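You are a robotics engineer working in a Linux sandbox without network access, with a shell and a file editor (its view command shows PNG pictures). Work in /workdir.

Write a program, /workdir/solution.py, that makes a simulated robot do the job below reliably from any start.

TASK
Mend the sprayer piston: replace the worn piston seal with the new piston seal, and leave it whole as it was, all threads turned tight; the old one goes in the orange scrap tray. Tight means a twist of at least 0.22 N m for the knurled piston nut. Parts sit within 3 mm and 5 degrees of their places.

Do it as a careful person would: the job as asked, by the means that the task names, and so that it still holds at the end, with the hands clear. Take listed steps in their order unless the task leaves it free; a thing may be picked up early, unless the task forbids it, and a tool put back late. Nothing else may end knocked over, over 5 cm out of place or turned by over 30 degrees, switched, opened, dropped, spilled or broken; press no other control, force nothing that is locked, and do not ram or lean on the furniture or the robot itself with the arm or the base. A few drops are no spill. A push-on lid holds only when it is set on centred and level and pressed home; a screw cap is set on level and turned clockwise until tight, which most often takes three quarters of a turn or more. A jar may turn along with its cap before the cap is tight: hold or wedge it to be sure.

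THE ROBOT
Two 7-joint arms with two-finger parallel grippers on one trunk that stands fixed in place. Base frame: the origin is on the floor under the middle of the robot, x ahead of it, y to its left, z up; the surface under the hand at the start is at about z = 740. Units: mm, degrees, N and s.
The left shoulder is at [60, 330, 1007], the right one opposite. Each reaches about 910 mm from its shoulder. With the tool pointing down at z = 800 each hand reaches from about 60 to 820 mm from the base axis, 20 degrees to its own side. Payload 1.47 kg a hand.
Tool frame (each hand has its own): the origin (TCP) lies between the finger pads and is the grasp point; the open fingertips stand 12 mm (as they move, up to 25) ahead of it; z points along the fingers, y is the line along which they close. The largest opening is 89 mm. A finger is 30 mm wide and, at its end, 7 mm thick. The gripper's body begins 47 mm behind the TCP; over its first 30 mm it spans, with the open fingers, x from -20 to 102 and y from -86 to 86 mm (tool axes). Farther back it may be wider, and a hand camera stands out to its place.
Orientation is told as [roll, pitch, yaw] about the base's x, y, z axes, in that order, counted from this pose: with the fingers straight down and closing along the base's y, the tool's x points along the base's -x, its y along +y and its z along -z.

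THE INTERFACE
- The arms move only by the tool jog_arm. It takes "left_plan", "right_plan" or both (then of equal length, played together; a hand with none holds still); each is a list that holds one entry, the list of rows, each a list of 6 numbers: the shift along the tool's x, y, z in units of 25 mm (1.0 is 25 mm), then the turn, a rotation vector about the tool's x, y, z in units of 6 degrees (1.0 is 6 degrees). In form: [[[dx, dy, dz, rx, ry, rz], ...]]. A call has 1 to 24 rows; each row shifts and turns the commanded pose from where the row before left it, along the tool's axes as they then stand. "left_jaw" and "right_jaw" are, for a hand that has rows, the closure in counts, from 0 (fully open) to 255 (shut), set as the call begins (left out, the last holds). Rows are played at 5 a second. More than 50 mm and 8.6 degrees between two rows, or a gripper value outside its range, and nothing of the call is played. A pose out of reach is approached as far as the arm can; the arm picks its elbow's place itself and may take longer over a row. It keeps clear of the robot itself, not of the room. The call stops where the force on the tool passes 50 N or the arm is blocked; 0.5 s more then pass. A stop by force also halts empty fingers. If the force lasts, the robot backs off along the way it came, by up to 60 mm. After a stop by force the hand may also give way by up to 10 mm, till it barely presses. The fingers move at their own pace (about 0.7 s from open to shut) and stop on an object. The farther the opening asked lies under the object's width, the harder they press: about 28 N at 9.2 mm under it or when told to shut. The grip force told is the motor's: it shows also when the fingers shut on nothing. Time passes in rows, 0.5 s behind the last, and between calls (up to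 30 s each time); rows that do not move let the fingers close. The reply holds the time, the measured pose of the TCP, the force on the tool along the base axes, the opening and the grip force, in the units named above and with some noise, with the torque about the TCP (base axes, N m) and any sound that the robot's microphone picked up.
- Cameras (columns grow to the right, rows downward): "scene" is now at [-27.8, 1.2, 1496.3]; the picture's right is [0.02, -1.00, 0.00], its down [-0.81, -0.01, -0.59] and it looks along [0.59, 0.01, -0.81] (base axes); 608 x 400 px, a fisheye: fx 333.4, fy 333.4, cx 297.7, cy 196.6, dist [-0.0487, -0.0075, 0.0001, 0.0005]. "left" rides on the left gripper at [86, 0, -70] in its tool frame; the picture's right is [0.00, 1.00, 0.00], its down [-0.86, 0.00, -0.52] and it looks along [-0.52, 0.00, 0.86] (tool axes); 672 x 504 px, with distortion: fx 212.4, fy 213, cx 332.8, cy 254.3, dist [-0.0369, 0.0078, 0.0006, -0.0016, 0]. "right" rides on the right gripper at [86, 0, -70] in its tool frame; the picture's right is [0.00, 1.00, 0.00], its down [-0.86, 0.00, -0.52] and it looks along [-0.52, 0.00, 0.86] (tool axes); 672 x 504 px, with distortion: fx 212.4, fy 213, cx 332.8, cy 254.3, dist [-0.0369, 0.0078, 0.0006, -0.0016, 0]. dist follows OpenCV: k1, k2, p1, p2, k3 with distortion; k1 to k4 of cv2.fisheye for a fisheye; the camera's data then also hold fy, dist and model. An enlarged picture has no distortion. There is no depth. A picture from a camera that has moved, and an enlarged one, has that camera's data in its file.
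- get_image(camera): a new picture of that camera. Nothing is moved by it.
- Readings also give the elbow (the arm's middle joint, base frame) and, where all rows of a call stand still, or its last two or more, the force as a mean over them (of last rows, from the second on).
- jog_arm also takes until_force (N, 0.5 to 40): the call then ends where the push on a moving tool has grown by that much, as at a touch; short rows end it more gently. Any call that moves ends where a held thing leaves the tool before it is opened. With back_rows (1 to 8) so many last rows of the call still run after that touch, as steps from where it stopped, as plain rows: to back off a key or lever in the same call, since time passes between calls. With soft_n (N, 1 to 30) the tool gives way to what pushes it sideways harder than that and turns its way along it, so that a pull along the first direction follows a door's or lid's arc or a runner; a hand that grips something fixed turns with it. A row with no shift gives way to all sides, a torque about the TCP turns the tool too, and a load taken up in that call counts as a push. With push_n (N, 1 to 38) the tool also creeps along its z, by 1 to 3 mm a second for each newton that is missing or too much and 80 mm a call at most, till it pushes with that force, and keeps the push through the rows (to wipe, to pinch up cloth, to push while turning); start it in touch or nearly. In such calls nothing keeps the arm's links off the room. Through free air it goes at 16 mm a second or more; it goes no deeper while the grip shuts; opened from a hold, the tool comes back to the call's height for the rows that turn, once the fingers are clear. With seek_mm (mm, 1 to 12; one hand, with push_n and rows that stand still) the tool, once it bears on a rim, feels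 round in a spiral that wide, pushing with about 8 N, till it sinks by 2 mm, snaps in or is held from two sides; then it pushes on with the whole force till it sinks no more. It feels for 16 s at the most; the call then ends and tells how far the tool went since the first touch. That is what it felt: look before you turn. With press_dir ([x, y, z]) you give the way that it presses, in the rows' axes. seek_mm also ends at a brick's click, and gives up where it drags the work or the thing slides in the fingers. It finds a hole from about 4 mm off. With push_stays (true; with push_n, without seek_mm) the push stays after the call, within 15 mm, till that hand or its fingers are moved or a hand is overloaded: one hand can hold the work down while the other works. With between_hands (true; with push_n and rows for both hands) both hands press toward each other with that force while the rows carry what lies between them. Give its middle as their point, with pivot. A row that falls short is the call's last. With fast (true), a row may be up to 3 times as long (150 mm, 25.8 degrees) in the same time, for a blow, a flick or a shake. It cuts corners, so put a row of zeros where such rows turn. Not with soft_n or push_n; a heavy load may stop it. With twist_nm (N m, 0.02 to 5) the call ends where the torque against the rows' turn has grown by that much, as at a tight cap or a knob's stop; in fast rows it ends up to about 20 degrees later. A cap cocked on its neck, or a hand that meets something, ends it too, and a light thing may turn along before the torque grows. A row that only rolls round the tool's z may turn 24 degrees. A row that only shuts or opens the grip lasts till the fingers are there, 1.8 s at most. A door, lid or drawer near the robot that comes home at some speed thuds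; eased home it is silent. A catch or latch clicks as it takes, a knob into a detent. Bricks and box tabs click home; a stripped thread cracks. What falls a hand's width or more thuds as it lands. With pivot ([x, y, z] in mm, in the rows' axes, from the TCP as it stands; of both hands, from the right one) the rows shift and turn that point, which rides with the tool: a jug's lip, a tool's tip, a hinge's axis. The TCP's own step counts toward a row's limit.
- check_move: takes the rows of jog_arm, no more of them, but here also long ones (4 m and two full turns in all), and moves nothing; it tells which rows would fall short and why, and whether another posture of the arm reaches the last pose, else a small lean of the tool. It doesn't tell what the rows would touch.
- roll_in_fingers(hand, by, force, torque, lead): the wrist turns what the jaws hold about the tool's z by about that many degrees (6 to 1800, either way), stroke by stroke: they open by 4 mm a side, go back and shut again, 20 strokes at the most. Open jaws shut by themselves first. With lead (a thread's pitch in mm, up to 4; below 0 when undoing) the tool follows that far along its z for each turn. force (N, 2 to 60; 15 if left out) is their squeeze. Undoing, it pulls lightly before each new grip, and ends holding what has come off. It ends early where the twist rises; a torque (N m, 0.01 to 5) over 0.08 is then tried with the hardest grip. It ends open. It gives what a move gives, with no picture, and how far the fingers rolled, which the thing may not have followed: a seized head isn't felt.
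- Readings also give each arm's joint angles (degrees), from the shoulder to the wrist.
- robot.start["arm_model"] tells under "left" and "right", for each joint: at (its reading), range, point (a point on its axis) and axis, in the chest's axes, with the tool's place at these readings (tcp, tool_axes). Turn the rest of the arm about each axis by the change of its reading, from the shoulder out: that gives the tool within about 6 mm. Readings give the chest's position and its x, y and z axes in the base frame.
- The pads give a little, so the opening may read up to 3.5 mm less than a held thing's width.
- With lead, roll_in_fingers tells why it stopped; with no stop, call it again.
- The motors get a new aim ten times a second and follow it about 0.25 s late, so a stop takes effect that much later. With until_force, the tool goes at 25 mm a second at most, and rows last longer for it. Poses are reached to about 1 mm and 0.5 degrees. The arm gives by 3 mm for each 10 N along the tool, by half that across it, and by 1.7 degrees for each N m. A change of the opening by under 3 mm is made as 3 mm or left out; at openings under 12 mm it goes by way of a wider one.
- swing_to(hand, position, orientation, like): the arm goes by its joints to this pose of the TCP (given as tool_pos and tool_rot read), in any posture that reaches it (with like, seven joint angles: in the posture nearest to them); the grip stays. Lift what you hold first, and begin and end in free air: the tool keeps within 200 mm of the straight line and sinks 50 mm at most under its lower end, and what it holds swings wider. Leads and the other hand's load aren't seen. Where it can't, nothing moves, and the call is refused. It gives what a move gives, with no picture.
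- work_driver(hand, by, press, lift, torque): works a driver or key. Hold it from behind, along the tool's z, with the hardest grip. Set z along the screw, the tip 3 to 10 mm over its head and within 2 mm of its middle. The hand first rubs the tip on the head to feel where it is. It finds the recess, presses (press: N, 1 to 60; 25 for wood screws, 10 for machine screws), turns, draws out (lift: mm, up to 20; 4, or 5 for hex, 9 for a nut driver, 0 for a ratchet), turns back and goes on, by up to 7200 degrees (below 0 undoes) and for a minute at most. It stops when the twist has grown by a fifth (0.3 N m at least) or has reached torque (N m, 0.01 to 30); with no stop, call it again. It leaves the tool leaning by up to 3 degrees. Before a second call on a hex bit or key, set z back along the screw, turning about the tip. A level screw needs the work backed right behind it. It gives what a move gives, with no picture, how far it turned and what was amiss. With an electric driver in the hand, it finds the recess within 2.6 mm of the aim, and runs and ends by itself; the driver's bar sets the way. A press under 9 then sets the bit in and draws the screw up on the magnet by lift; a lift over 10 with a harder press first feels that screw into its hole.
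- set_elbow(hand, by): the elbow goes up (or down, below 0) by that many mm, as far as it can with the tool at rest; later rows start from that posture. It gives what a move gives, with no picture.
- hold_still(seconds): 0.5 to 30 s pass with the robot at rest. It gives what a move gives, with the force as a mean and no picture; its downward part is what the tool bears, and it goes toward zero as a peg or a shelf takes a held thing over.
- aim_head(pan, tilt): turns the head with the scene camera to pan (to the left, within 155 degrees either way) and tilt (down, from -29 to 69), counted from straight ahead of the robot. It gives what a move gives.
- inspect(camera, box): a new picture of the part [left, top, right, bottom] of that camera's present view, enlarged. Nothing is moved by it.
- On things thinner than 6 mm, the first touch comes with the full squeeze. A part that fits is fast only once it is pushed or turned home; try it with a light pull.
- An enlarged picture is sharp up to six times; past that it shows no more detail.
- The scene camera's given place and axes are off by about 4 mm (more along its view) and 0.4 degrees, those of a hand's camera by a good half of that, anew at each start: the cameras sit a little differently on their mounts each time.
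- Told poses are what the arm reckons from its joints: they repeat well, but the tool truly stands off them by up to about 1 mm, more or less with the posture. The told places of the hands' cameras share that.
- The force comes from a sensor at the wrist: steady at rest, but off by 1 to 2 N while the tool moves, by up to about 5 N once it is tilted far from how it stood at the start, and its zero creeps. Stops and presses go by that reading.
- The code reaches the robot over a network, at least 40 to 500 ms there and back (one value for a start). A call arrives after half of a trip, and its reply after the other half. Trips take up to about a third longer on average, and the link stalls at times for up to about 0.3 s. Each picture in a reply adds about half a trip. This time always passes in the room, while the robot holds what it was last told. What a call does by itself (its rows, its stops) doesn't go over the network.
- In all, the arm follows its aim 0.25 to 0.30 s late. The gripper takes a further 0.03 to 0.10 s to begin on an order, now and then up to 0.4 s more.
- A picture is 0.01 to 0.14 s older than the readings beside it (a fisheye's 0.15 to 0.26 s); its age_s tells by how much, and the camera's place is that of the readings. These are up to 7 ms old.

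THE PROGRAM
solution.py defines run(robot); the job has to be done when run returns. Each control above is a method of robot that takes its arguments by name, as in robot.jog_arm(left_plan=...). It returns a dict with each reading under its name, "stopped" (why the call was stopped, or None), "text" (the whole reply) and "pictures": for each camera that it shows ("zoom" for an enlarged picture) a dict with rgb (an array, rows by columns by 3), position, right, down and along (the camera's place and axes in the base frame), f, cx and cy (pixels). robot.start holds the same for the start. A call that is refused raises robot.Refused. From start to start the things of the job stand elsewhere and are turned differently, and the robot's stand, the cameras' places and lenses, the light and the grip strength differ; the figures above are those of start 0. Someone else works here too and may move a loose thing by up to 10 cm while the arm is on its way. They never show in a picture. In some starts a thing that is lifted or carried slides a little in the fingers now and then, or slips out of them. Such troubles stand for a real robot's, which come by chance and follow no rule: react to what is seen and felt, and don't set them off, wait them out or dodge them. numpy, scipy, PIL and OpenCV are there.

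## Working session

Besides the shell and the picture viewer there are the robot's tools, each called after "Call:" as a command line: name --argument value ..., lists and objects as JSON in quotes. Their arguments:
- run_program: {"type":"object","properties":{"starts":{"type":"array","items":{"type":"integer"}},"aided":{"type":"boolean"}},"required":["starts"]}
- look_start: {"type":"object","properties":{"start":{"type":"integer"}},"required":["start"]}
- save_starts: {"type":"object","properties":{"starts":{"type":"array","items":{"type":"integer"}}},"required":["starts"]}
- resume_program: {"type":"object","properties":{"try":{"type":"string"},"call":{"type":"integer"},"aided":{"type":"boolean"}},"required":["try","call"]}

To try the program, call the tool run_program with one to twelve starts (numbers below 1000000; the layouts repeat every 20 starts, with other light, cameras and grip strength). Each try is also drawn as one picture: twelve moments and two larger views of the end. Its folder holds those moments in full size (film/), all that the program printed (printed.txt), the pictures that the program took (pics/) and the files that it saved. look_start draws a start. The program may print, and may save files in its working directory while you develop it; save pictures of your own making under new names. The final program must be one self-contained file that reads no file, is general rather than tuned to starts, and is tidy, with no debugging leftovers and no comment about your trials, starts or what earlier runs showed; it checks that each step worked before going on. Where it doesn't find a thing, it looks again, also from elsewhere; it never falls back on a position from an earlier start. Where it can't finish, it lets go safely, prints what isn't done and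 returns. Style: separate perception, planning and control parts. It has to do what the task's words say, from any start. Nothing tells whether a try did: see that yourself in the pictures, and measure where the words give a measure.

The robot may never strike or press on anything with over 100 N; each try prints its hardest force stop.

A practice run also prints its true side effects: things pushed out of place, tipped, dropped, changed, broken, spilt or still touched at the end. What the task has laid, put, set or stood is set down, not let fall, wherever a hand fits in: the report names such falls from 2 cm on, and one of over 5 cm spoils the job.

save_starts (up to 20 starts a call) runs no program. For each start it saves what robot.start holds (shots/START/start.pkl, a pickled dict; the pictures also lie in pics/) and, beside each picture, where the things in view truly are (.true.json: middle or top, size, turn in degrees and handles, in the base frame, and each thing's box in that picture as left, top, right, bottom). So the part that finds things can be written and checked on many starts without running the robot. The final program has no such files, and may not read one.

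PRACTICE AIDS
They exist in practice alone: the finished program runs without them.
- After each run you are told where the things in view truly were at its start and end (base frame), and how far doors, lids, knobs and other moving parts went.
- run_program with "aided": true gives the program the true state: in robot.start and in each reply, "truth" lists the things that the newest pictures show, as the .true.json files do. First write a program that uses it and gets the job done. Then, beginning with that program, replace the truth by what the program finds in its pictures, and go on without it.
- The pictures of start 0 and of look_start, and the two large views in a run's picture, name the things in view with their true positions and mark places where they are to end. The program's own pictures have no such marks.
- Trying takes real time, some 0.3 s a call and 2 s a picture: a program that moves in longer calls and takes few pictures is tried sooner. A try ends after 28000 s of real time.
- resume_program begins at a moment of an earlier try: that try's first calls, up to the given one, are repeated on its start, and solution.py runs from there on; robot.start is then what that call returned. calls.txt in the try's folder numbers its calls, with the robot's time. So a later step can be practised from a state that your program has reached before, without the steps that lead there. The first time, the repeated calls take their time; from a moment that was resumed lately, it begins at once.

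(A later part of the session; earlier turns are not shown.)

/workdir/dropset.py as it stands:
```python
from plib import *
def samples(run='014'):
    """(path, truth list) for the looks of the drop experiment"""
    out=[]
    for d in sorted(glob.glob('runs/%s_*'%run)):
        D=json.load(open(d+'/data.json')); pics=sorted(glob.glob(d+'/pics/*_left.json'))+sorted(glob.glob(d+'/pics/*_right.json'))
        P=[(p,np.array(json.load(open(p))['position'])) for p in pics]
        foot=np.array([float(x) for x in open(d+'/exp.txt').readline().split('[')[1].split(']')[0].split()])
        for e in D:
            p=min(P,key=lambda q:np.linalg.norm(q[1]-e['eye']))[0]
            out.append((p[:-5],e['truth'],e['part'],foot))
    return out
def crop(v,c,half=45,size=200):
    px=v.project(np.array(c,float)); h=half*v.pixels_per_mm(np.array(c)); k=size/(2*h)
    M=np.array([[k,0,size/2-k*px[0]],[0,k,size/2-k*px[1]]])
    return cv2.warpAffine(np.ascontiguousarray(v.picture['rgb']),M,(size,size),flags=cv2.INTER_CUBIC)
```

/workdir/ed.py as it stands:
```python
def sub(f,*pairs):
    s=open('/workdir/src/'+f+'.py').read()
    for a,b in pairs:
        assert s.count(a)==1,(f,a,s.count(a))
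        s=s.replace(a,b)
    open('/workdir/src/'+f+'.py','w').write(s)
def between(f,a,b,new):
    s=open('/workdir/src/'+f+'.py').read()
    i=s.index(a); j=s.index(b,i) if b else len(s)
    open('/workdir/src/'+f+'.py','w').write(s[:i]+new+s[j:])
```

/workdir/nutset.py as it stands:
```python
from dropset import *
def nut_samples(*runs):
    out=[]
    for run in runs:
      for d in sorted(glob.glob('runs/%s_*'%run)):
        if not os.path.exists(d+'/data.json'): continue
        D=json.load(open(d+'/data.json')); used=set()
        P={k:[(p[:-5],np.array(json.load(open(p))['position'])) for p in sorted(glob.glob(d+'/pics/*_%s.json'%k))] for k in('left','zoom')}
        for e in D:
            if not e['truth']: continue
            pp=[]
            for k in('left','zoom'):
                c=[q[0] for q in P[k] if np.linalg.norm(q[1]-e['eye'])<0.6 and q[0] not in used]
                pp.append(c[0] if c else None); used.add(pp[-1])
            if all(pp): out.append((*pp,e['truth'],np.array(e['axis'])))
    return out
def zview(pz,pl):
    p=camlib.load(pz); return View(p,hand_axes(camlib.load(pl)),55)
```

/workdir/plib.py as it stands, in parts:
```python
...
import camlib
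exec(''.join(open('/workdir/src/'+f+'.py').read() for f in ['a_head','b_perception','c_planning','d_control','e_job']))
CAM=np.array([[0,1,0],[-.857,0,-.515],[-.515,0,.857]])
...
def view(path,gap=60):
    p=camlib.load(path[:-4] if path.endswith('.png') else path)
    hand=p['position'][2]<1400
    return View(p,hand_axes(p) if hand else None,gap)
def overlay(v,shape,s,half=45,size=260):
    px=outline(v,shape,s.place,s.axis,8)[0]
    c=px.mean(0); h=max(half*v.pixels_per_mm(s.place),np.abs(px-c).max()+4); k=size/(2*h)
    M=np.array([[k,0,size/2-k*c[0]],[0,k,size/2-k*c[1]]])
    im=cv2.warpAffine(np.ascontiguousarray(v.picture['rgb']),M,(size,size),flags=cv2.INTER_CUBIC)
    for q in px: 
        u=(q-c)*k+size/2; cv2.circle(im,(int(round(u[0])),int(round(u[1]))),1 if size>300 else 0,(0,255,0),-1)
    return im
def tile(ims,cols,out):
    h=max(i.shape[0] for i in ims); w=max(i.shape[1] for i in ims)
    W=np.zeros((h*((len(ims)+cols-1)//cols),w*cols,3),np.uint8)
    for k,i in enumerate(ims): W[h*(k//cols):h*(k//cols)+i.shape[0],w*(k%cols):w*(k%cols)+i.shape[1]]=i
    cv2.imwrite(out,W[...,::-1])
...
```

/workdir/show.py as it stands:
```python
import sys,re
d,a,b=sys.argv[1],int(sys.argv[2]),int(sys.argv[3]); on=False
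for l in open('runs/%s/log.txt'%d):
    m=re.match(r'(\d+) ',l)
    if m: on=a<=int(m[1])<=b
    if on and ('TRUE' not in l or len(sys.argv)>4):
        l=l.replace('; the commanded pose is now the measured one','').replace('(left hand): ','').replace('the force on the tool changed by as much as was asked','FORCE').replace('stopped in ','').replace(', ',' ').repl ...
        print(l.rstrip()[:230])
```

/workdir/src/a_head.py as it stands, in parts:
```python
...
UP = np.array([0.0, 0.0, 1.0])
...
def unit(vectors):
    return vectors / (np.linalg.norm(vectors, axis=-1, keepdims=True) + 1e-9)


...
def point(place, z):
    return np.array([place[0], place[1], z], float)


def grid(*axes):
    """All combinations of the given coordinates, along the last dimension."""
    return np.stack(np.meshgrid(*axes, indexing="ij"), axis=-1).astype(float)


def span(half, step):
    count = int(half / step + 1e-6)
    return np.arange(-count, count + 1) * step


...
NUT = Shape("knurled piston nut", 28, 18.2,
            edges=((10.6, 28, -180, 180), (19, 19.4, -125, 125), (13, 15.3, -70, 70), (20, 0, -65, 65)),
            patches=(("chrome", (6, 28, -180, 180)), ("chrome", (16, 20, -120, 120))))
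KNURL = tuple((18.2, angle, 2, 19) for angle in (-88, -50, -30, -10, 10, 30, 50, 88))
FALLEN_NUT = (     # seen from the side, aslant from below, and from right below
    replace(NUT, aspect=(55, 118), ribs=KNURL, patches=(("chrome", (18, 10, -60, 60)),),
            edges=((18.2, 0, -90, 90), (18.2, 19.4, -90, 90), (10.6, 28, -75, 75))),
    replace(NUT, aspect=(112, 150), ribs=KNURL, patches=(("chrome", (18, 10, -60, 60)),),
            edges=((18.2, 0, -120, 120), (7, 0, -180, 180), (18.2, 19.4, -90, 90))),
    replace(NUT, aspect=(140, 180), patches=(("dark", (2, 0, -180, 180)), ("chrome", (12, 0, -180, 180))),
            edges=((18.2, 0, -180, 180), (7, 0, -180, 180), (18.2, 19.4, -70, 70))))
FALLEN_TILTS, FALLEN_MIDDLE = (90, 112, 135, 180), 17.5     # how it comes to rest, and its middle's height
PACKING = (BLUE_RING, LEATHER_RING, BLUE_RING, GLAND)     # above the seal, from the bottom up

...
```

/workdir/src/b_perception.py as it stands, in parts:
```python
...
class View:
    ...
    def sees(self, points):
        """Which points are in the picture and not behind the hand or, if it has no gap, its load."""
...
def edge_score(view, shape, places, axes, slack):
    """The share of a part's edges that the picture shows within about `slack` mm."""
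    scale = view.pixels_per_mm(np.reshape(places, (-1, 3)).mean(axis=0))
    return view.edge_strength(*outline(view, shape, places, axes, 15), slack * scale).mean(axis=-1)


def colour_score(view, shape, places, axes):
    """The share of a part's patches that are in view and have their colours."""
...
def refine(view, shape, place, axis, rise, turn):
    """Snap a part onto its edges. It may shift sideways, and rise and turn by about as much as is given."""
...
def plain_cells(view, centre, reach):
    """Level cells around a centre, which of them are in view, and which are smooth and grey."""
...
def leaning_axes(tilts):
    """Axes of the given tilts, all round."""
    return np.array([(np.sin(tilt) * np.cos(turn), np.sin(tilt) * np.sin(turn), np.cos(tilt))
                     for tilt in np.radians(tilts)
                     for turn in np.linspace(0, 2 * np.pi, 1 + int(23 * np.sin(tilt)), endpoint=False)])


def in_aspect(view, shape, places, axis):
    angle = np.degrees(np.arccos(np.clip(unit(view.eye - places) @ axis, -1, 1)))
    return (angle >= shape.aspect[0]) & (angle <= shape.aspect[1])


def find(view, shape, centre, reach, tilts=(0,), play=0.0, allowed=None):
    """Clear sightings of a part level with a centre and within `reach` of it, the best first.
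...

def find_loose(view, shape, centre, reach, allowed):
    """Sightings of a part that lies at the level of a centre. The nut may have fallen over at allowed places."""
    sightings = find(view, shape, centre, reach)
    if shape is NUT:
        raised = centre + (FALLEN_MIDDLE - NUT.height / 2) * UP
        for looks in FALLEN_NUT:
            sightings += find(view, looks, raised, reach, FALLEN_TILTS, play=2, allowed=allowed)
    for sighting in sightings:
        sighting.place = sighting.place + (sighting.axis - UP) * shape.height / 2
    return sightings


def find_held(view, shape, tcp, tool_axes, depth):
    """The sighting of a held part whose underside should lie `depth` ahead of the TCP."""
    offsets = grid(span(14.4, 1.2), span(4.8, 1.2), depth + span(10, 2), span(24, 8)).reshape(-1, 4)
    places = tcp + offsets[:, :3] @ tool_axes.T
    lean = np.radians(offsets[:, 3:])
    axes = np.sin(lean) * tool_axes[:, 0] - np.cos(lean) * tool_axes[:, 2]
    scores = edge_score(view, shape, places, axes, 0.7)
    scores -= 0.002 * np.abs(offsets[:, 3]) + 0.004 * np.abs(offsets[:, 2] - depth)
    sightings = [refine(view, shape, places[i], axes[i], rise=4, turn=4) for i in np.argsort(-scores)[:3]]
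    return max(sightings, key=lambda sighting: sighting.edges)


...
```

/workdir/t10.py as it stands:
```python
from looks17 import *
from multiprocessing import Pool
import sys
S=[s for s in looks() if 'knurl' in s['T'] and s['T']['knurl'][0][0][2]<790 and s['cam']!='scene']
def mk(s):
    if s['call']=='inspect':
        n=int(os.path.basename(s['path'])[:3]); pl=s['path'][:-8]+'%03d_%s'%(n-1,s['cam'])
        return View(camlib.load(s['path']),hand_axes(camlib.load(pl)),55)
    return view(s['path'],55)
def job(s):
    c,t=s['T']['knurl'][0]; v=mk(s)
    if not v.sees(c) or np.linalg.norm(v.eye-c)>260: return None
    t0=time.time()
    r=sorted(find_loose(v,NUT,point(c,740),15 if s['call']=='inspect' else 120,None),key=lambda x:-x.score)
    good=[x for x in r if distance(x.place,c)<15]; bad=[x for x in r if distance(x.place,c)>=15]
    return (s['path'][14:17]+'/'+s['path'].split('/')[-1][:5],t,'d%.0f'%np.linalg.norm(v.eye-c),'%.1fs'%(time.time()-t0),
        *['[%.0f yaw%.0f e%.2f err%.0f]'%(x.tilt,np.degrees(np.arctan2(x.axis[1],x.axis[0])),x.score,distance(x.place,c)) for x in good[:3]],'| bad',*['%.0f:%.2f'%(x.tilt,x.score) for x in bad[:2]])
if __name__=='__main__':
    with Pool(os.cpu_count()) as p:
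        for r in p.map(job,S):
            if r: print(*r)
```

```bash
cd /workdir && tail -42 runs/017_start157/log.txt | grep -v ">> find " | cut -c1-250; python3 show.py 017_start148 33 45 t | grep -v ">> find " | cut -c1-250;  python3 show.py 017_start148 62 76 t | grep -v ">> find " | cut -c1-250
```

```text
   >> locate (True, 'knurled', [472.3, 170.8, 747.3], [0.18, -0.69, -0.7])
142 None inspect left pick/approach/look_closely
      TRUE new p[550, 39, 747] t0 blue [640, 120, 821] t0 leath[640, 120, 832] t0 blue [640, 120, 843] t0 brass[640, 120, 855] t0 knurl[476, 175, 757] t135 worn [640, 120, 809] t0 orang[612, -95, 752] t0
   >> locate (True, 'knurled', [472.2, 170.7, 748.7], [0.19, -0.68, -0.71])
   >> plan_grasp [104.0, 0.0]
143 393.9 approach/travel/move l [472.6, 170.8, 930.6] [-0.1, 0.1, 104.0] F [0.1, 0.0, -0.3] Tz 0.01 w 55.2 0.1 j 29 -55 
144 395.4 pick/approach/move l [472.1, 170.6, 854.7] [0.1, 0.0, 103.9] F [0.1, 0.1, -0.2] Tz 0.01 w 55.2 0.1 j 28 -56 
145 None get_image left pick/approach/look
      TRUE new p[550, 39, 747] t0 blue [640, 120, 821] t0 leath[640, 120, 832] t0 blue [640, 120, 843] t0 brass[640, 120, 855] t0 knurl[476, 175, 757] t135 worn [640, 120, 809] t0 orang[612, -95, 752] t0
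   >> locate (True, 'knurled', [479.7, 169.5, 748.7], [0.26, -0.71, -0.65])
146 None inspect left pick/approach/look_closely
      TRUE new p[550, 39, 747] t0 blue [640, 120, 821] t0 leath[640, 120, 832] t0 blue [640, 120, 843] t0 brass[640, 120, 855] t0 knurl[476, 175, 757] t135 worn [640, 120, 809] t0 orang[612, -95, 752] t0
   >> locate (True, 'knurled', [477.2, 170.4, 748.1], [0.19, -0.68, -0.7])
147 402.0 take/pick/move l [477.5, 170.1, 855.3] [0.1, 0.0, 103.9] F [0.0, 0.1, -0.2] Tz 0.01 w 55.2 0.0 j 28 -56 
148 406.1 take/pick/feel l [477.4, 170.2, 774.6] [0.1, 0.0, 103.9] F [0.2, 0.2, 0.0] Tz 0.02 w 55.2 0.0 j 30 -59 until=5.0 
149 408.3 take/pick/grip l [477.4, 170.2, 774.7] [0.1, 0.0, 103.9] F [0.2, 0.2, -0.1] Tz 0.01 w 36.1 28.0 j 30 -59 
150 410.6 park/travel/move l [470.3, 181.1, 929.9] [0.1, 0.1, 115.0] F [-0.1, 0.1, -1.7] Tz 0.01 w 35.6 28.3 j 30 -45 
151 None get_image left turn_up/park/look
      TRUE new p[550, 39, 747] t0 blue [640, 120, 821] t0 leath[640, 120, 832] t0 blue [640, 120, 843] t0 brass[640, 120, 855] t0 knurl[468, 186, 912] t135 worn [640, 120, 809] t0 orang[612, -95, 752] t0
   >> is_bare True
152 413.3 park/lay_down/move l [470.2, 181.6, 930.0] [0.3, 45.1, 115.7] F [0.1, 0.2, -2.1] Tz -0.01 w 35.6 28.1 j 43 -104 
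153 414.8 park/lay_down/move l [470.7, 181.8, 824.6] [0.1, 45.1, 115.5] F [-0.1, -0.1, -2.4] Tz 0.02 w 35.6 28.3 j 47 -135 
154 417.7 park/lay_down/feel l [470.3, 181.4, 778.5] [0.2, 45.0, 115.5] F [0.2, 0.2, -1.9] Tz -0.01 w 35.6 28.1 j 45 -145 until=5.0 
155 419.3 park/lay_down/feel l [470.4, 181.3, 774.6] [0.1, 45.1, 115.5] F [0.6, 0.1, -0.4] Tz 0.02 w 35.6 27.9 j 45 -145 until=4 stopped in row 4 (left hand): the force on the tool changed by as much as was asked; the commanded pose now li
156 421.0 park/lay_down/release l [470.4, 181.3, 774.6] [0.1, 45.1, 115.5] F [0.1, 0.2, -0.3] Tz -0.01 w 48.3 0.1 j 45 -145 
157 424.3 lay_down/travel/move l [469.9, 181.6, 929.0] [0.2, -0.3, 115.4] F [0.1, 0.3, -0.1] Tz 0.0 w 48.3 0.2 j 30 -44 
158 426.0 clear_away/release l [470.2, 181.3, 929.3] [0.2, -0.2, 115.3] F [0.0, 0.3, -0.1] Tz 0.0 w 56.4 0.1 j 30 -44 
159 428.3 rest/travel/move l [310.4, 330.4, 1100.1] [-0.2, 0.2, 69.6] F [-0.1, 0.1, -0.3] Tz 0.01 w 56.4 0.0 j 31 -93 
160 429.7 clear_away/rest/swing_home l [309.5, 329.9, 1100.1] [0.0, 0.2, 69.8] F [0.2, 0.1, -0.1] Tz 0.0 w 56.4 0.1 j 14 -103 position=[310.0, 330.0, 1100.0] orientation=[0, 0, 70.0] 
END real 1433.2435584068298
33 100.6 take_off/unscrew/wind_back l [540.5 69.4 898.5] [-0.1 0.0 16.3] F [-0.1 0.0 -0.1] Tz 0.0 w 51.2 0.1 j 18 -132
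34 104.7 take_off/unscrew/screw l [540.6 70.1 898.9] [-0.2 0.0 -73.4] F [-1.3 -0.2 -1.3] Tz -0.01 w 35.5 28.3 j 50 128
35 106.2 take_off/unscrew/comes_along l [540.3 69.9 902.0] [-0.1 -0.1 -73.6] F [-0.2 0.2 -1.7] Tz -0.01 w 35.5 28.2 j 50 128
   >> comes_along True
36 107.3 take/take_off/feel l [540.1 70.3 910.2] [-0.1 -0.1 -73.6] F [-0.1 0.1 -1.5] Tz -0.01 w 35.5 28.0 j 50 129 until=25
37 108.2 take/take_off/move l [540.3 70.2 928.9] [-0.2 0.0 -73.6] F [0.0 -0.3 -1.9] Tz 0.0 w 35.5 28.4 j 50 129
FAULT set_aside knurled piston nut side
38 113.3 _faulty_take/travel/move l [375.7 140.4 930.2] [0.2 0.0 112.0] F [0.3 -0.2 -1.6] Tz 0.0 w 35.5 28.3 j 54 -31
39 116.0 _faulty_take/move l [375.8 139.8 929.3] [0.1 65.3 112.0] F [0.6 0.4 -1.3] Tz -0.1 w 35.5 28.2 j 72 -80
40 117.3 _faulty_take/move l [375.4 140.2 824.8] [0.5 65.7 112.4] F [0.4 0.6 -1.0] Tz -0.07 w 35.5 28.0 j 90 -101
41 120.0 _faulty_take/feel l [375.8 140.5 778.8] [0.5 65.7 112.4] F [0.3 0.6 -1.2] Tz -0.08 w 35.5 28.1 j 94 -108 until=5.0
42 122.3 _faulty_take/feel l [375.5 139.5 767.3] [0.4 65.7 112.3] F [0.9 0.6 0.5] Tz -0.12 w 35.5 27.6 j 95 -110 until=4 row 8 FORCE; the commanded pose now li
43 123.8 _faulty_take/release l [375.5 139.5 767.3] [0.4 65.7 112.3] F [0.7 0.6 0.4] Tz -0.13 w 49.3 0.0 j 95 -110
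44 127.5 _faulty_take/travel/move l [375.8 139.7 929.8] [0.0 -0.3 112.6] F [0.5 -0.1 -0.2] Tz 0.01 w 49.3 0.1 j 53 -30
45 129.0 set_aside/find_dropped/release l [375.7 139.4 929.9] [-0.1 -0.3 112.6] F [0.2 0.1 0.2] Tz -0.01 w 62.4 0.1 j 53 -30
62 None inspect left pick/approach/look_closely
      TRUE new p[430 -37 747] t0 blue [540 70 821] t0 leath[540 70 832] t0 blue [540 70 843] t0 brass[540 70 855] t0 knurl[374 143 759] t112 worn [540 70 809] t0 orang[511 -159 752] t0
   >> locate (True 'knurled' [380.1 130.3 739.1] [0.06 0.02 -1.0])
63 182.8 take/pick/move l [379.3 130.6 855.1] [0.2 -0.2 102.7] F [0.0 -0.3 -0.4] Tz 0.0 w 54.4 0.1 j 55 -42
64 187.1 take/pick/feel l [380.2 130.9 767.3] [0.2 -0.2 102.8] F [-0.2 0.0 0.1] Tz 0.0 w 54.4 0.1 j 54 -50 until=5.0
65 189.0 take/pick/grip l [380.0 130.9 767.1] [0.2 -0.2 102.8] F [-0.8 0.0 0.1] Tz 0.01 w 35.5 27.9 j 54 -50
66 190.9 park/travel/move l [375.3 142.5 930.8] [0.1 -0.2 104.3] F [-0.2 -0.3 -2.1] Tz 0.01 w 35.5 27.8 j 55 -38
67 None get_image left turn_up/park/look
      TRUE new p[430 -37 747] t0 blue [540 70 821] t0 leath[540 70 832] t0 blue [540 70 843] t0 brass[540 70 855] t0 knurl[372 155 923] t110 worn [540 70 809] t0 orang[511 -159 752] t0
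   >> is_bare True
68 193.1 park/lay_down/move l [375.5 142.0 930.5] [0.3 44.8 104.3] F [-0.1 0.3 -1.4] Tz -0.01 w 35.5 27.8 j 64 -71
69 194.4 park/lay_down/move l [375.6 142.9 825.8] [-0.1 44.8 104.3] F [0.5 0.2 -1.4] Tz -0.04 w 35.5 28.3 j 92 -88
70 197.1 park/lay_down/feel l [375.6 142.6 779.7] [-0.1 44.8 104.4] F [0.1 -0.2 -1.3] Tz 0.0 w 35.5 28.0 j 106 -95 until=5.0
71 199.0 park/lay_down/feel l [375.4 142.5 772.1] [-0.1 44.8 104.3] F [0.1 0.3 0.8] Tz 0.0 w 35.5 27.5 j 108 -96 until=4 row 6 FORCE; the commanded pose now li
72 200.5 park/lay_down/release l [375.4 142.5 772.1] [-0.1 44.8 104.3] F [0.0 -0.1 0.6] Tz 0.0 w 48.6 0.1 j 108 -96
73 203.7 lay_down/travel/move l [375.5 142.9 929.5] [0.0 -0.2 104.4] F [0.0 -0.6 0.1] Tz 0.0 w 48.6 0.0 j 52 -39
   >> plan_grasp [39.0 0.0]
74 206.3 approach/travel/move l [375.5 143.0 929.4] [0.2 0.0 39.0] F [0.0 0.0 0.1] Tz 0.0 w 54.7 0.2 j 63 -100
75 207.4 pick/approach/move l [375.6 143.8 855.0] [0.4 0.1 39.2] F [0.0 -0.2 0.3] Tz 0.0 w 54.7 0.1 j 64 -103
76 None get_image left pick/approach/look
      TRUE new p[430 -37 747] t0 blue [540 70 821] t0 leath[540 70 832] t0 blue [540 70 843] t0 brass[540 70 855] t0 knurl[373 152 754] t180 worn [540 70 809] t0 orang[511 -159 752] t0
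   >> locate (True 'knurled' [378.6 157.3 741.5] [0.45 0.37 -0.81])
   >> plan_grasp [222.0 0.0]
```

```bash
cd /workdir && cat > t11.py <<'EOF'
from t10 import *
def job2(s):
    c,t=s['T']['knurl'][0]; v=mk(s); out=[]
    if not v.sees(c): return out
    R=[(x,looks) for looks in FALLEN_NUT for x in find(v,looks,point(c,743.5),15,FALLEN_TILTS,play=2)[:1]]
    for x,looks in sorted(R,key=lambda r:-r[0].score)[:2]:
        im=overlay(v,looks,x,30,320); cv2.putText(im,'true %d: %.0f e%.2f z%.0f'%(t,x.tilt,x.edges,x.place[2]),(2,14),0,0.55,(255,255,0),1); out.append(im)
    return out
if __name__=='__main__':
    with Pool(2) as p: tile(sum(p.map(job2,[s for s in S if s['call']=='inspect']),[])[:20],5,'v/a.png')
EOF
python3 t11.py
```

```text
(no output)
```

View /workdir/v/a.png

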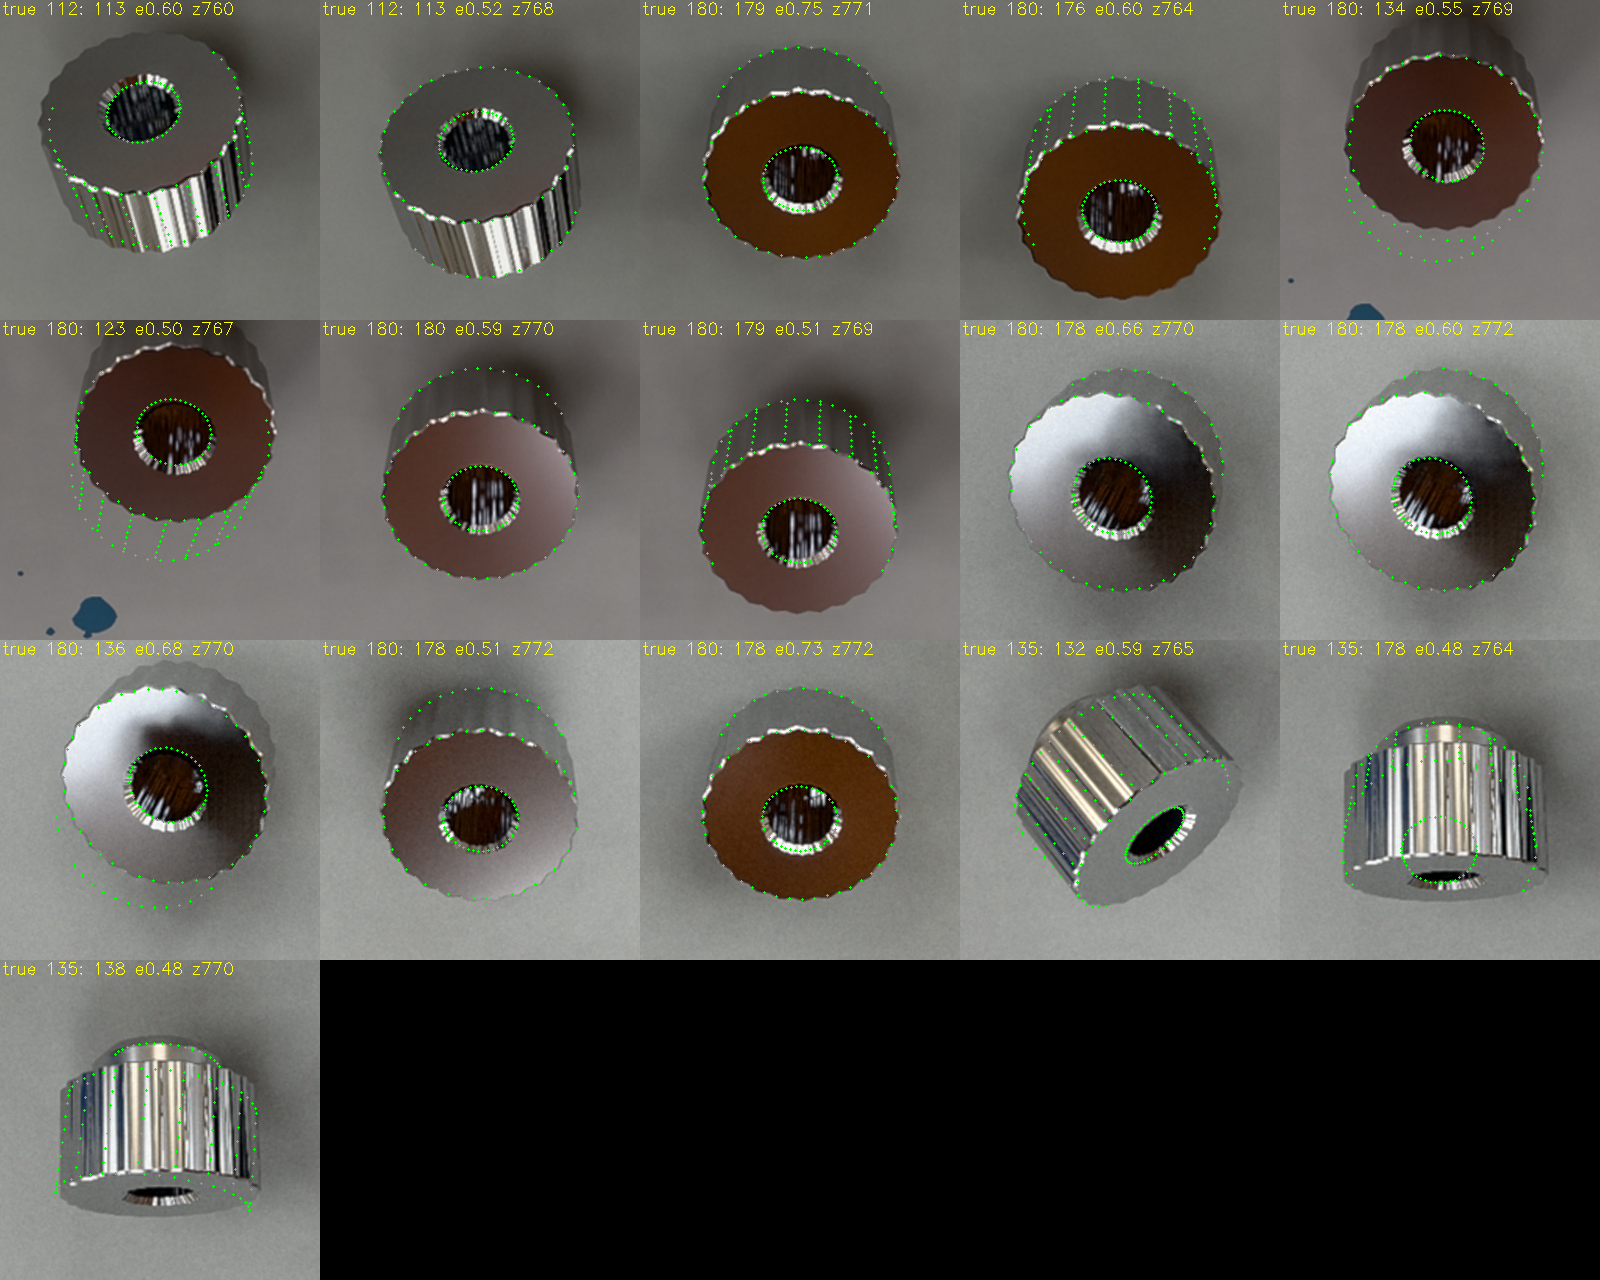

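```bash
cd /workdir && python3 - <<'EOF'
from ed import *
between('a_head','KNURL =','PACKING =','''KNURL = tuple((18.2, angle, 2, 19) for angle in (-88, -50, -30, -10, 10, 30, 50, 88))
NUT_FROM_SIDE = replace(NUT, aspect=(55, 118), ribs=KNURL, patches=(("chrome", (18, 10, -60, 60)),),
                        edges=((18.2, 0, -90, 90), (18.2, 19.4, -90, 90), (10.6, 28, -75, 75)))
NUT_ASLANT = replace(NUT_FROM_SIDE, aspect=(112, 152),
                     edges=((18.2, 0, -120, 120), (7, 0, -180, 180), (18.2, 19.4, -90, 90)))
NUT_FROM_BELOW = replace(NUT, aspect=(120, 180), patches=(("dark", (2, 0, -180, 180)), ("chrome", (12, 0, -180, 180))),
                         edges=((18.2, 0, -180, 180), (7, 0, -180, 180), (18.2, 19.4, -70, 70)))
# A nut that has fallen over: what shows of it, the tilts that it rests at, and how much higher its middle is.
FALLEN_NUTS = ((NUT_FROM_SIDE, (90, 112, 135), 4), (NUT_ASLANT, (90, 112, 135), 4), (NUT_FROM_BELOW, (180,), 0))
''')
between('b_perception','def find_loose','def find_held','''def find_loose(view, shape, centre, reach, fallen=None):
    """Sightings of a part that lies at the level of a centre. `fallen` tells where the nut may have fallen over."""
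    sightings = find(view, shape, centre, reach)
    if shape is NUT and fallen:
        for looks, tilts, rise in FALLEN_NUTS:
            sightings += find(view, looks, centre + rise * UP, reach, tilts, play=2, allowed=fallen)
    for sighting in sightings:
        sighting.place = sighting.place + (sighting.axis - UP) * shape.height / 2
    return sightings


''')
EOF
sed -i "s/else 120,None)/else 120,lambda m:m[...,0]>0)/" t10.py
time python3 t10.py
```

```text
148/065_l 112 d256 7.4s [105 yaw111 e0.57 err1] | bad
148/076_l 112 d192 6.2s [84 yaw-68 e0.53 err11] [113 yaw97 e0.50 err6] | bad
148/080_l 112 d189 6.5s [110 yaw103 e0.58 err3] [170 yaw-109 e0.51 err14] | bad
148/083_l 112 d197 7.6s [173 yaw47 e0.53 err11] [112 yaw112 e0.51 err2] | bad
148/084_z 112 d197 2.1s [110 yaw113 e0.59 err2] [176 yaw19 e0.48 err14] | bad
148/101_l 180 d194 6.4s [178 yaw-143 e0.61 err2] [119 yaw47 e0.50 err12] [97 yaw31 e0.48 err2] | bad
148/106_l 180 d195 7.3s [176 yaw48 e0.76 err2] [116 yaw-135 e0.52 err13] [0 yaw-103 e0.50 err5] | bad 91:0.36
148/107_z 180 d195 1.6s [179 yaw36 e0.74 err1] [116 yaw-133 e0.54 err12] [0 yaw-98 e0.46 err5] | bad
148/123_l 135 d187 7.5s [129 yaw-70 e0.63 err5] | bad
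148/127_l 135 d192 4.6s [137 yaw-71 e0.54 err5] | bad
148/138_l 135 d213 5.7s [139 yaw-62 e0.50 err5] [90 yaw90 e0.50 err6] | bad
150/090_l 90 d175 6.1s [92 yaw115 e0.47 err1] | bad
150/092_l 90 d255 5.9s [103 yaw-65 e0.51 err1] | bad
150/100_l 90 d174 5.2s [112 yaw111 e0.53 err8] [124 yaw-62 e0.48 err6] | bad
150/105_l 90 d152 6.2s [110 yaw105 e0.55 err7] [113 yaw-49 e0.47 err5] | bad
153/064_l 180 d191 7.3s [177 yaw-146 e0.70 err4] [124 yaw50 e0.54 err10] [96 yaw44 e0.47 err1] | bad 172:0.37
153/065_z 180 d191 1.6s [179 yaw-92 e0.58 err4] [123 yaw37 e0.50 err9] | bad
153/081_l 180 d195 6.8s [176 yaw35 e0.69 err0] [93 yaw-149 e0.47 err6] [0 yaw156 e0.46 err6] | bad
153/085_l 180 d196 8.1s [179 yaw-109 e0.66 err5] [144 yaw35 e0.60 err14] | bad
153/086_z 180 d197 1.5s [179 yaw-35 e0.54 err4] | bad
153/102_l 137 d187 8.1s [131 yaw-60 e0.57 err4] | bad 170:0.42
153/106_l 137 d190 6.1s [137 yaw-61 e0.53 err4] | bad 149:0.50
153/110_l 137 d205 6.3s [133 yaw-61 e0.52 err3] | bad 147:0.48
153/119_l 137 d202 6.3s [132 yaw-62 e0.56 err4] | bad
153/124_l 137 d189 7.8s [150 yaw-121 e0.49 err7] [168 yaw-116 e0.44 err7] | bad 134:0.38
153/127_l 137 d171 9.1s [138 yaw-59 e0.69 err1] [0 yaw111 e0.57 err4] | bad 144:0.54
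153/133_l 137 d186 6.4s [137 yaw-63 e0.49 err3] | bad
153/143_l 137 d220 6.1s [133 yaw-66 e0.53 err6] | bad 0:0.43
153/170_l 137 d249 8.2s [132 yaw180 e0.47 err10] | bad 132:0.36
156/064_l 111 d257 6.6s [106 yaw103 e0.52 err6] [121 yaw97 e0.50 err4] | bad
157/067_l 180 d195 5.5s [179 yaw-117 e0.66 err6] [145 yaw88 e0.60 err12] [126 yaw38 e0.52 err9] | bad
157/072_l 180 d194 7.2s [176 yaw56 e0.71 err5] [142 yaw-160 e0.59 err13] [95 yaw-120 e0.49 err1] | bad
157/076_l 180 d182 7.2s [177 yaw-0 e0.65 err4] [137 yaw-45 e0.51 err1] [0 yaw-74 e0.48 err7] | bad
157/079_l 180 d183 6.7s [176 yaw-20 e0.58 err4] [143 yaw-175 e0.52 err6] | bad
157/083_l 180 d182 7.5s [176 yaw-57 e0.62 err4] [147 yaw-179 e0.47 err6] | bad
157/087_l 180 d194 6.9s [173 yaw153 e0.61 err6] | bad
157/092_l 180 d194 6.5s [179 yaw-65 e0.62 err5] [145 yaw-171 e0.53 err11] | bad
157/097_l 180 d195 7.5s [173 yaw172 e0.57 err7] | bad
157/102_l 180 d193 6.7s [178 yaw-76 e0.58 err6] [142 yaw-160 e0.46 err10] | bad
157/105_l 180 d187 7.3s [176 yaw-23 e0.73 err5] [134 yaw132 e0.49 err11] | bad
157/109_l 180 d183 7.5s [176 yaw-62 e0.64 err4] | bad
157/110_z 180 d183 1.9s [178 yaw-69 e0.73 err3] | bad
157/116_l 180 d183 7.7s [176 yaw-61 e0.64 err4] | bad
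157/117_z 180 d183 2.0s [178 yaw-88 e0.60 err4] | bad
157/122_l 180 d183 6.2s [176 yaw-51 e0.62 err3] [138 yaw-85 e0.48 err1] | bad
157/123_z 180 d183 1.3s [178 yaw-96 e0.56 err3] | bad
157/129_l 180 d181 4.9s [177 yaw-62 e0.63 err4] | bad
157/133_l 180 d194 6.9s [172 yaw166 e0.59 err7] | bad
157/134_z 180 d194 1.7s [178 yaw-165 e0.50 err7] | bad
157/150_l 180 d194 6.1s [176 yaw83 e0.72 err5] [138 yaw-19 e0.52 err6] | bad 121:0.53
157/154_l 180 d199 6.2s [179 yaw-80 e0.62 err6] [114 yaw34 e0.48 err11] | bad 168:0.47
157/158_l 180 d193 6.5s [146 yaw-174 e0.78 err15] [177 yaw20 e0.71 err4] [93 yaw-105 e0.46 err4] | bad
157/159_z 180 d193 1.4s [178 yaw-11 e0.72 err4] | bad
157/174_l 135 d189 5.4s [129 yaw-71 e0.64 err3] [139 yaw-74 e0.49 err5] | bad
157/175_z 135 d189 2.1s [132 yaw-71 e0.59 err3] | bad
157/179_l 135 d191 7.8s | bad
157/180_z 135 d191 2.2s | bad
159/063_l 90 d256 8.0s [92 yaw96 e0.49 err12] [0 yaw-178 e0.47 err8] | bad
real	3m5.438s
user	5m30.635s
sys	0m6.379s
```

```bash
cd /workdir && cat > t11.py <<'EOF'
from t10 import *
from nutset import nut_samples, zview
import plib
V=[]
for pl,pz,T,ax in nut_samples('015'):
    if T['tilt'] in(90,137): V.append((zview(pz,pl),np.array(T['centre']),T['tilt']))
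for s in S:
    if s['path'][14:17]+'/'+s['path'].split('/')[-1][:5] in('157/180_z','157/179_l','150/090_l','150/100_l','150/105_l','148/076_l','159/063_l','153/143_l','148/138_l'): V.append((mk(s),*s['T']['knurl'][0]))
def best(v,looks,c,t):
    axes=leaning_axes([t]); mids=c+grid(span(8,1),span(8,1),[0]).reshape(-1,3); R=[]
    for a in axes:
        P=mids-14*a
        if not in_aspect(v,looks,P[0],a): continue
        e=edge_score(v,looks,P,a,0.7); R.append((e.max(),P[e.argmax()],a))
    R.sort(key=lambda r:-r[0])
    return max([refine(v,looks,p,a,2,4) for e,p,a in R[:3]],key=lambda x:x.edges) if R else None
if __name__=='__main__':
  ims=[]
  for v,c,t in V:
    looks=NUT_FROM_SIDE; x=best(v,looks,c,t)
    if x is None: continue
    im=overlay(v,looks,x,30,320); cv2.putText(im,'true %d: %.0f e%.2f a%.0f'%(t,x.tilt,x.edges,np.degrees(np.arccos(unit(v.eye-x.place)@x.axis))),(2,14),0,0.55,(255,255,0),1); ims.append(im)
    print(t,[round(float(edge_score(v,replace(looks,edges=(e,),ribs=()),x.place,x.axis,0.4)),2) for e in looks.edges],[round(float(edge_score(v,replace(looks,edges=(),ribs=(e,)),x.place,x.axis,0.4)),2) for e in looks.ribs])
  tile(ims,5,'v/a.png')
EOF
python3 t11.py
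```

```text
137 [0.41, 0.27, 0.66] [0.98, 0.72, 0.74, 0.68, 0.57, 0.96, 0.92, 0.22]
137 [0.16, 0.67, 0.3] [0.8, 0.04, 0.5, 0.35, 0.56, 0.0, 0.01, 0.14]
90 [0.51, 0.53, 0.75] [0.58, 0.75, 0.99, 0.85, 0.84, 0.86, 0.99, 0.99]
90 [0.47, 0.58, 0.86] [0.1, 0.92, 1.0, 0.92, 0.96, 1.0, 0.16, 0.88]
90 [0.54, 0.45, 0.34] [0.76, 0.92, 0.78, 0.58, 0.36, 0.38, 0.68, 0.8]
90 [0.47, 0.39, 0.35] [0.22, 0.26, 0.97, 1.0, 1.0, 0.98, 0.31, 0.66]
112 [0.48, 0.29, 0.36] [0.69, 0.86, 0.96, 0.48, 0.59, 0.97, 0.42, 0.72]
135 [0.18, 0.53, 0.38] [0.95, 0.81, 0.99, 0.66, 0.45, 0.87, 0.73, 0.06]
90 [0.41, 0.24, 0.18] [0.71, 0.34, 0.88, 0.97, 0.91, 0.21, 0.88, 0.51]
90 [0.22, 0.68, 0.19] [0.24, 0.79, 0.44, 0.8, 0.93, 0.93, 0.94, 0.91]
90 [0.39, 0.5, 0.3] [0.45, 0.98, 0.84, 0.95, 0.96, 0.92, 0.67, 0.94]
137 [0.34, 0.48, 0.37] [0.35, 0.91, 0.96, 0.64, 0.68, 0.34, 0.48, 0.13]
135 [0.44, 0.16, 0.45] [0.7, 0.29, 0.96, 0.46, 0.43, 0.31, 0.95, 0.41]
135 [0.32, 0.44, 0.58] [0.9, 0.31, 1.0, 0.85, 0.82, 0.44, 1.0, 0.76]
90 [0.38, 0.1, 0.3] [0.21, 0.92, 0.99, 0.97, 0.99, 0.91, 1.0, 0.41]
```

View /workdir/v/a.png

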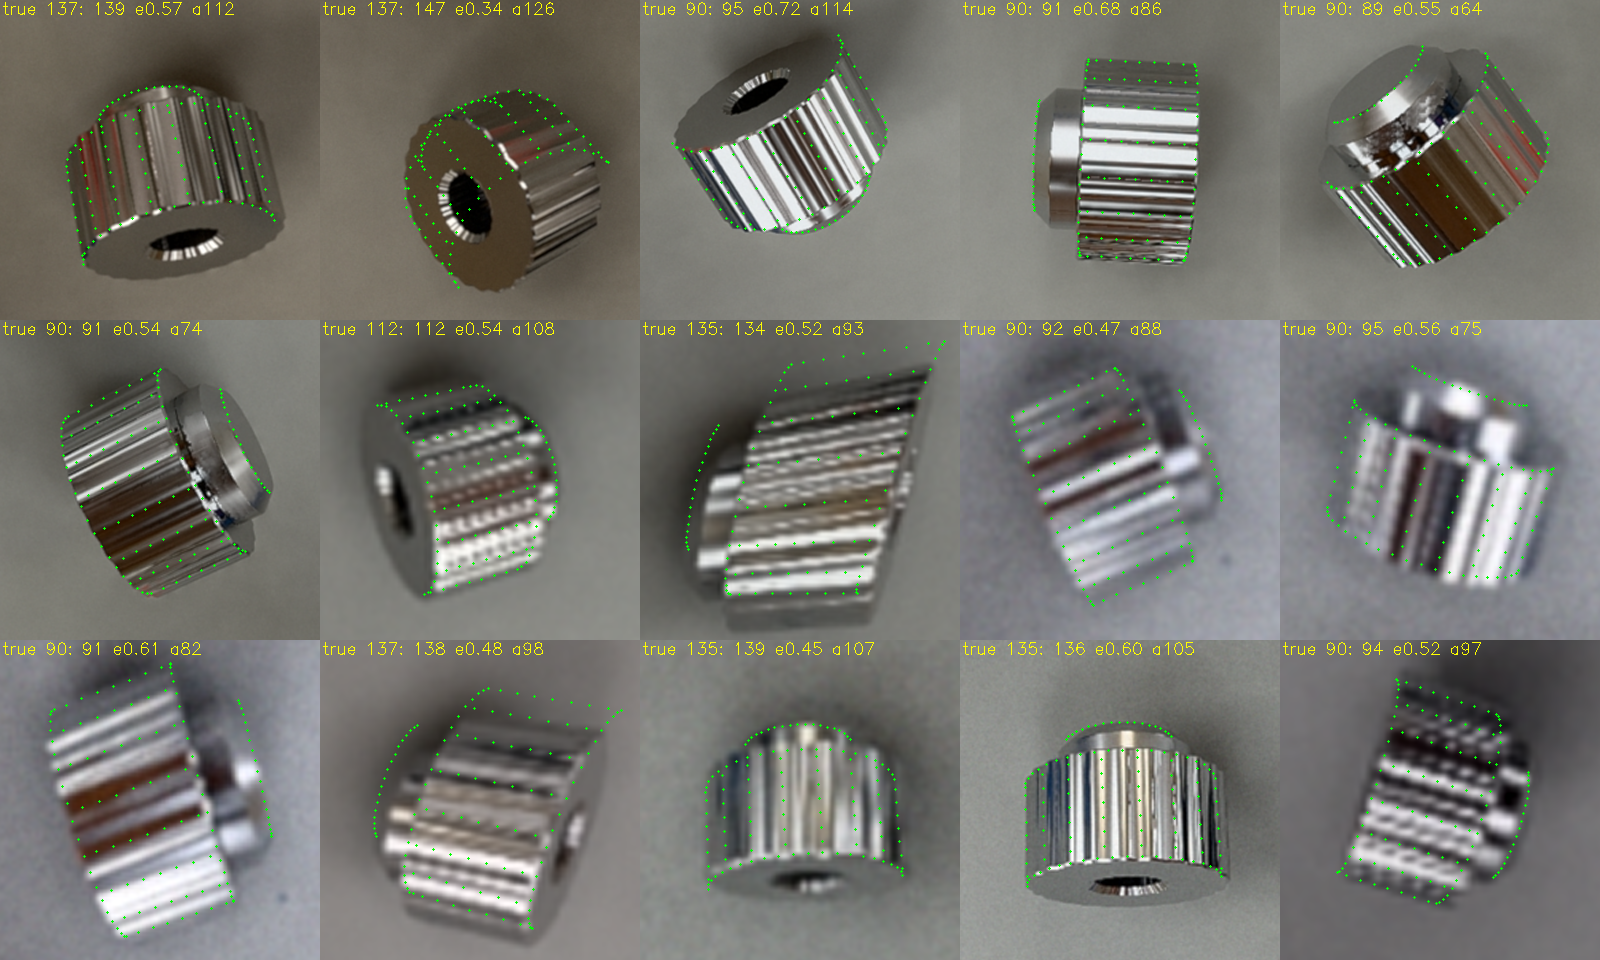

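```bash
cd /workdir && python3 - <<'EOF'
from ed import *
sub('a_head',('(-88, -50, -30, -10, 10, 30, 50, 88)','(-88, -55, -40, -24, -8, 8, 24, 40, 55, 88)'))
between('b_perception','def in_aspect','def find_loose','''def in_aspect(view, shape, places, axes):
    angle = np.degrees(np.arccos(np.clip(np.sum(unit(view.eye - places) * axes, axis=-1), -1, 1)))
    return (angle >= shape.aspect[0]) & (angle <= shape.aspect[1])


def best_pose(view, shape, middle, axes):
    """The place and the axis, out of those given, that fit best with a part's middle near a point."""
    nearby = middle + grid(span(4, 0.8), span(4, 0.8), [0]).reshape(-1, 1, 3)
    places, axes = np.broadcast_arrays(nearby - shape.height / 2 * axes, axes)
    fitting = in_aspect(view, shape, places, axes)
    best = edge_score(view, shape, places[fitting], axes[fitting], 0.6).argmax()
    return places[fitting][best], axes[fitting][best]


def find(view, shape, centre, reach, tilts=(0,), play=0.0, allowed=None):
    """Clear sightings of a part level with a centre and within `reach` of it, the best first.

    Its height and tilt may be off by about `play`. `allowed` tells of places whether it can be there."""
    axes = leaning_axes(tilts)
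    middles, likely, plain = plain_cells(view, centre + shape.height / 2 * UP, reach)
    likely &= ndimage.uniform_filter(1.0 - plain, 13) > 0.25
    if allowed:
        likely &= allowed(middles)
    scores = np.zeros(likely.shape)
    for axis in axes:
        places = middles - shape.height / 2 * axis
        fitting = likely & in_aspect(view, shape, places, axis)
        fitting[fitting] = colour_score(view, shape, places[fitting], axis) > 0.5
        if fitting.any():
            scores[fitting] = np.maximum(scores[fitting], edge_score(view, shape, places[fitting], axis, 1.2))
    peaks = (scores == ndimage.maximum_filter(scores, 11)) & (scores > 0.2)
    sightings = [refine(view, shape, *best_pose(view, shape, middle, axes), rise=play, turn=2 * play)
                 for middle in middles[peaks][np.argsort(-scores[peaks])[:4]]]
    clear = [sighting for sighting in sightings if sighting.edges > 0.45 and sighting.colour > 0.6]
    return sorted(clear, key=lambda sighting: -sighting.score)


''')
EOF
time python3 t10.py
```

```text
148/065_l 112 d256 9.3s [108 yaw113 e0.57 err2] | bad
148/076_l 112 d192 7.6s [112 yaw96 e0.52 err5] [84 yaw-68 e0.51 err11] | bad
148/080_l 112 d189 7.8s [106 yaw112 e0.59 err3] [171 yaw-102 e0.52 err14] | bad
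148/083_l 112 d197 8.1s [176 yaw-17 e0.60 err10] [112 yaw113 e0.53 err2] | bad
148/084_z 112 d197 2.6s [110 yaw113 e0.60 err3] [170 yaw-31 e0.56 err14] | bad
148/101_l 180 d194 8.1s [178 yaw-143 e0.61 err2] [120 yaw49 e0.47 err12] | bad
148/106_l 180 d195 8.1s [176 yaw49 e0.75 err2] [0 yaw-104 e0.50 err5] [117 yaw-133 e0.48 err14] | bad 111:0.52
148/107_z 180 d195 2.4s [179 yaw34 e0.74 err1] [0 yaw-88 e0.46 err5] | bad
148/123_l 135 d187 7.9s [131 yaw-72 e0.66 err3] | bad
148/127_l 135 d192 5.4s [144 yaw-78 e0.55 err2] | bad
148/138_l 135 d213 4.4s [136 yaw-63 e0.52 err8] [92 yaw105 e0.47 err6] | bad
150/090_l 90 d175 7.3s | bad
150/092_l 90 d255 6.8s [103 yaw115 e0.47 err4] [115 yaw-66 e0.45 err6] | bad
150/100_l 90 d174 7.2s [135 yaw-65 e0.51 err3] [116 yaw114 e0.50 err7] | bad
150/105_l 90 d152 8.1s [91 yaw114 e0.52 err3] [130 yaw-46 e0.48 err4] | bad
153/064_l 180 d191 8.1s [178 yaw-145 e0.70 err4] [124 yaw51 e0.52 err10] [95 yaw48 e0.47 err3] | bad 172:0.36
153/065_z 180 d191 1.8s [180 yaw-118 e0.61 err4] | bad
153/081_l 180 d195 7.7s [176 yaw41 e0.69 err0] [0 yaw-131 e0.49 err7] | bad 111:0.58
153/085_l 180 d196 9.1s [178 yaw-111 e0.66 err5] | bad
153/086_z 180 d197 2.0s [179 yaw-29 e0.54 err4] | bad
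153/102_l 137 d187 8.1s [133 yaw-65 e0.55 err4] | bad
153/106_l 137 d190 8.1s | bad 147:0.46
153/110_l 137 d205 7.3s [131 yaw-67 e0.49 err5] | bad
153/119_l 137 d202 7.0s [132 yaw-63 e0.53 err4] | bad
153/124_l 137 d189 8.1s [147 yaw-106 e0.49 err6] [168 yaw-115 e0.44 err7] | bad
153/127_l 137 d171 9.6s [137 yaw-63 e0.66 err2] [0 yaw57 e0.57 err4] | bad
153/133_l 137 d186 6.7s [132 yaw-64 e0.47 err3] | bad
153/143_l 137 d220 8.1s [133 yaw-65 e0.48 err4] | bad
153/170_l 137 d249 9.2s | bad
156/064_l 111 d257 6.6s [109 yaw97 e0.51 err9] | bad
157/067_l 180 d195 6.0s [179 yaw-108 e0.66 err6] [145 yaw90 e0.57 err13] [123 yaw34 e0.49 err12] | bad
157/072_l 180 d194 7.4s [177 yaw54 e0.71 err5] [141 yaw-161 e0.57 err13] [132 yaw-26 e0.50 err4] | bad
157/076_l 180 d182 8.4s [176 yaw-18 e0.68 err4] [136 yaw-47 e0.50 err2] [0 yaw-155 e0.50 err0] | bad
157/079_l 180 d183 7.6s [148 yaw-179 e0.59 err5] [175 yaw-41 e0.56 err4] [136 yaw-62 e0.45 err1] | bad
157/083_l 180 d182 9.0s [176 yaw-51 e0.61 err4] [147 yaw-179 e0.48 err6] | bad
157/087_l 180 d194 8.2s [173 yaw154 e0.61 err7] | bad
157/092_l 180 d194 8.4s [179 yaw-80 e0.62 err5] [144 yaw176 e0.52 err11] | bad
157/097_l 180 d195 8.5s [173 yaw170 e0.57 err7] | bad
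157/102_l 180 d193 9.0s [178 yaw-74 e0.57 err6] [143 yaw103 e0.52 err11] | bad
157/105_l 180 d187 8.8s [176 yaw-24 e0.73 err5] [144 yaw-139 e0.51 err10] | bad
157/109_l 180 d183 9.5s [176 yaw-61 e0.64 err4] | bad
157/110_z 180 d183 2.0s [178 yaw-70 e0.74 err3] | bad
157/116_l 180 d183 8.3s [176 yaw-58 e0.64 err4] | bad
157/117_z 180 d183 1.9s [178 yaw-88 e0.60 err4] | bad
157/122_l 180 d183 9.2s [176 yaw-51 e0.62 err3] | bad
157/123_z 180 d183 1.6s [178 yaw-91 e0.54 err3] | bad
157/129_l 180 d181 8.4s [178 yaw-64 e0.63 err4] | bad
157/133_l 180 d194 6.9s [172 yaw164 e0.60 err7] | bad
157/134_z 180 d194 1.4s [178 yaw-165 e0.50 err7] | bad
157/150_l 180 d194 7.1s [176 yaw83 e0.72 err5] [137 yaw-26 e0.48 err4] | bad
157/154_l 180 d199 8.1s [179 yaw-108 e0.61 err6] | bad 168:0.47
157/158_l 180 d193 7.7s [177 yaw19 e0.71 err5] [108 yaw-77 e0.47 err8] | bad
157/159_z 180 d193 1.4s [178 yaw-9 e0.73 err4] | bad
157/174_l 135 d189 7.4s [128 yaw-69 e0.65 err3] [138 yaw-73 e0.55 err4] | bad
157/175_z 135 d189 2.1s [130 yaw-72 e0.61 err6] | bad
157/179_l 135 d191 8.1s [139 yaw-68 e0.51 err3] [81 yaw104 e0.46 err3] | bad
157/180_z 135 d191 2.1s [139 yaw-67 e0.52 err2] | bad
159/063_l 90 d256 9.1s [92 yaw97 e0.57 err9] [0 yaw-164 e0.47 err8] | bad 128:0.52
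real	3m37.127s
user	6m21.721s
sys	0m12.585s
```

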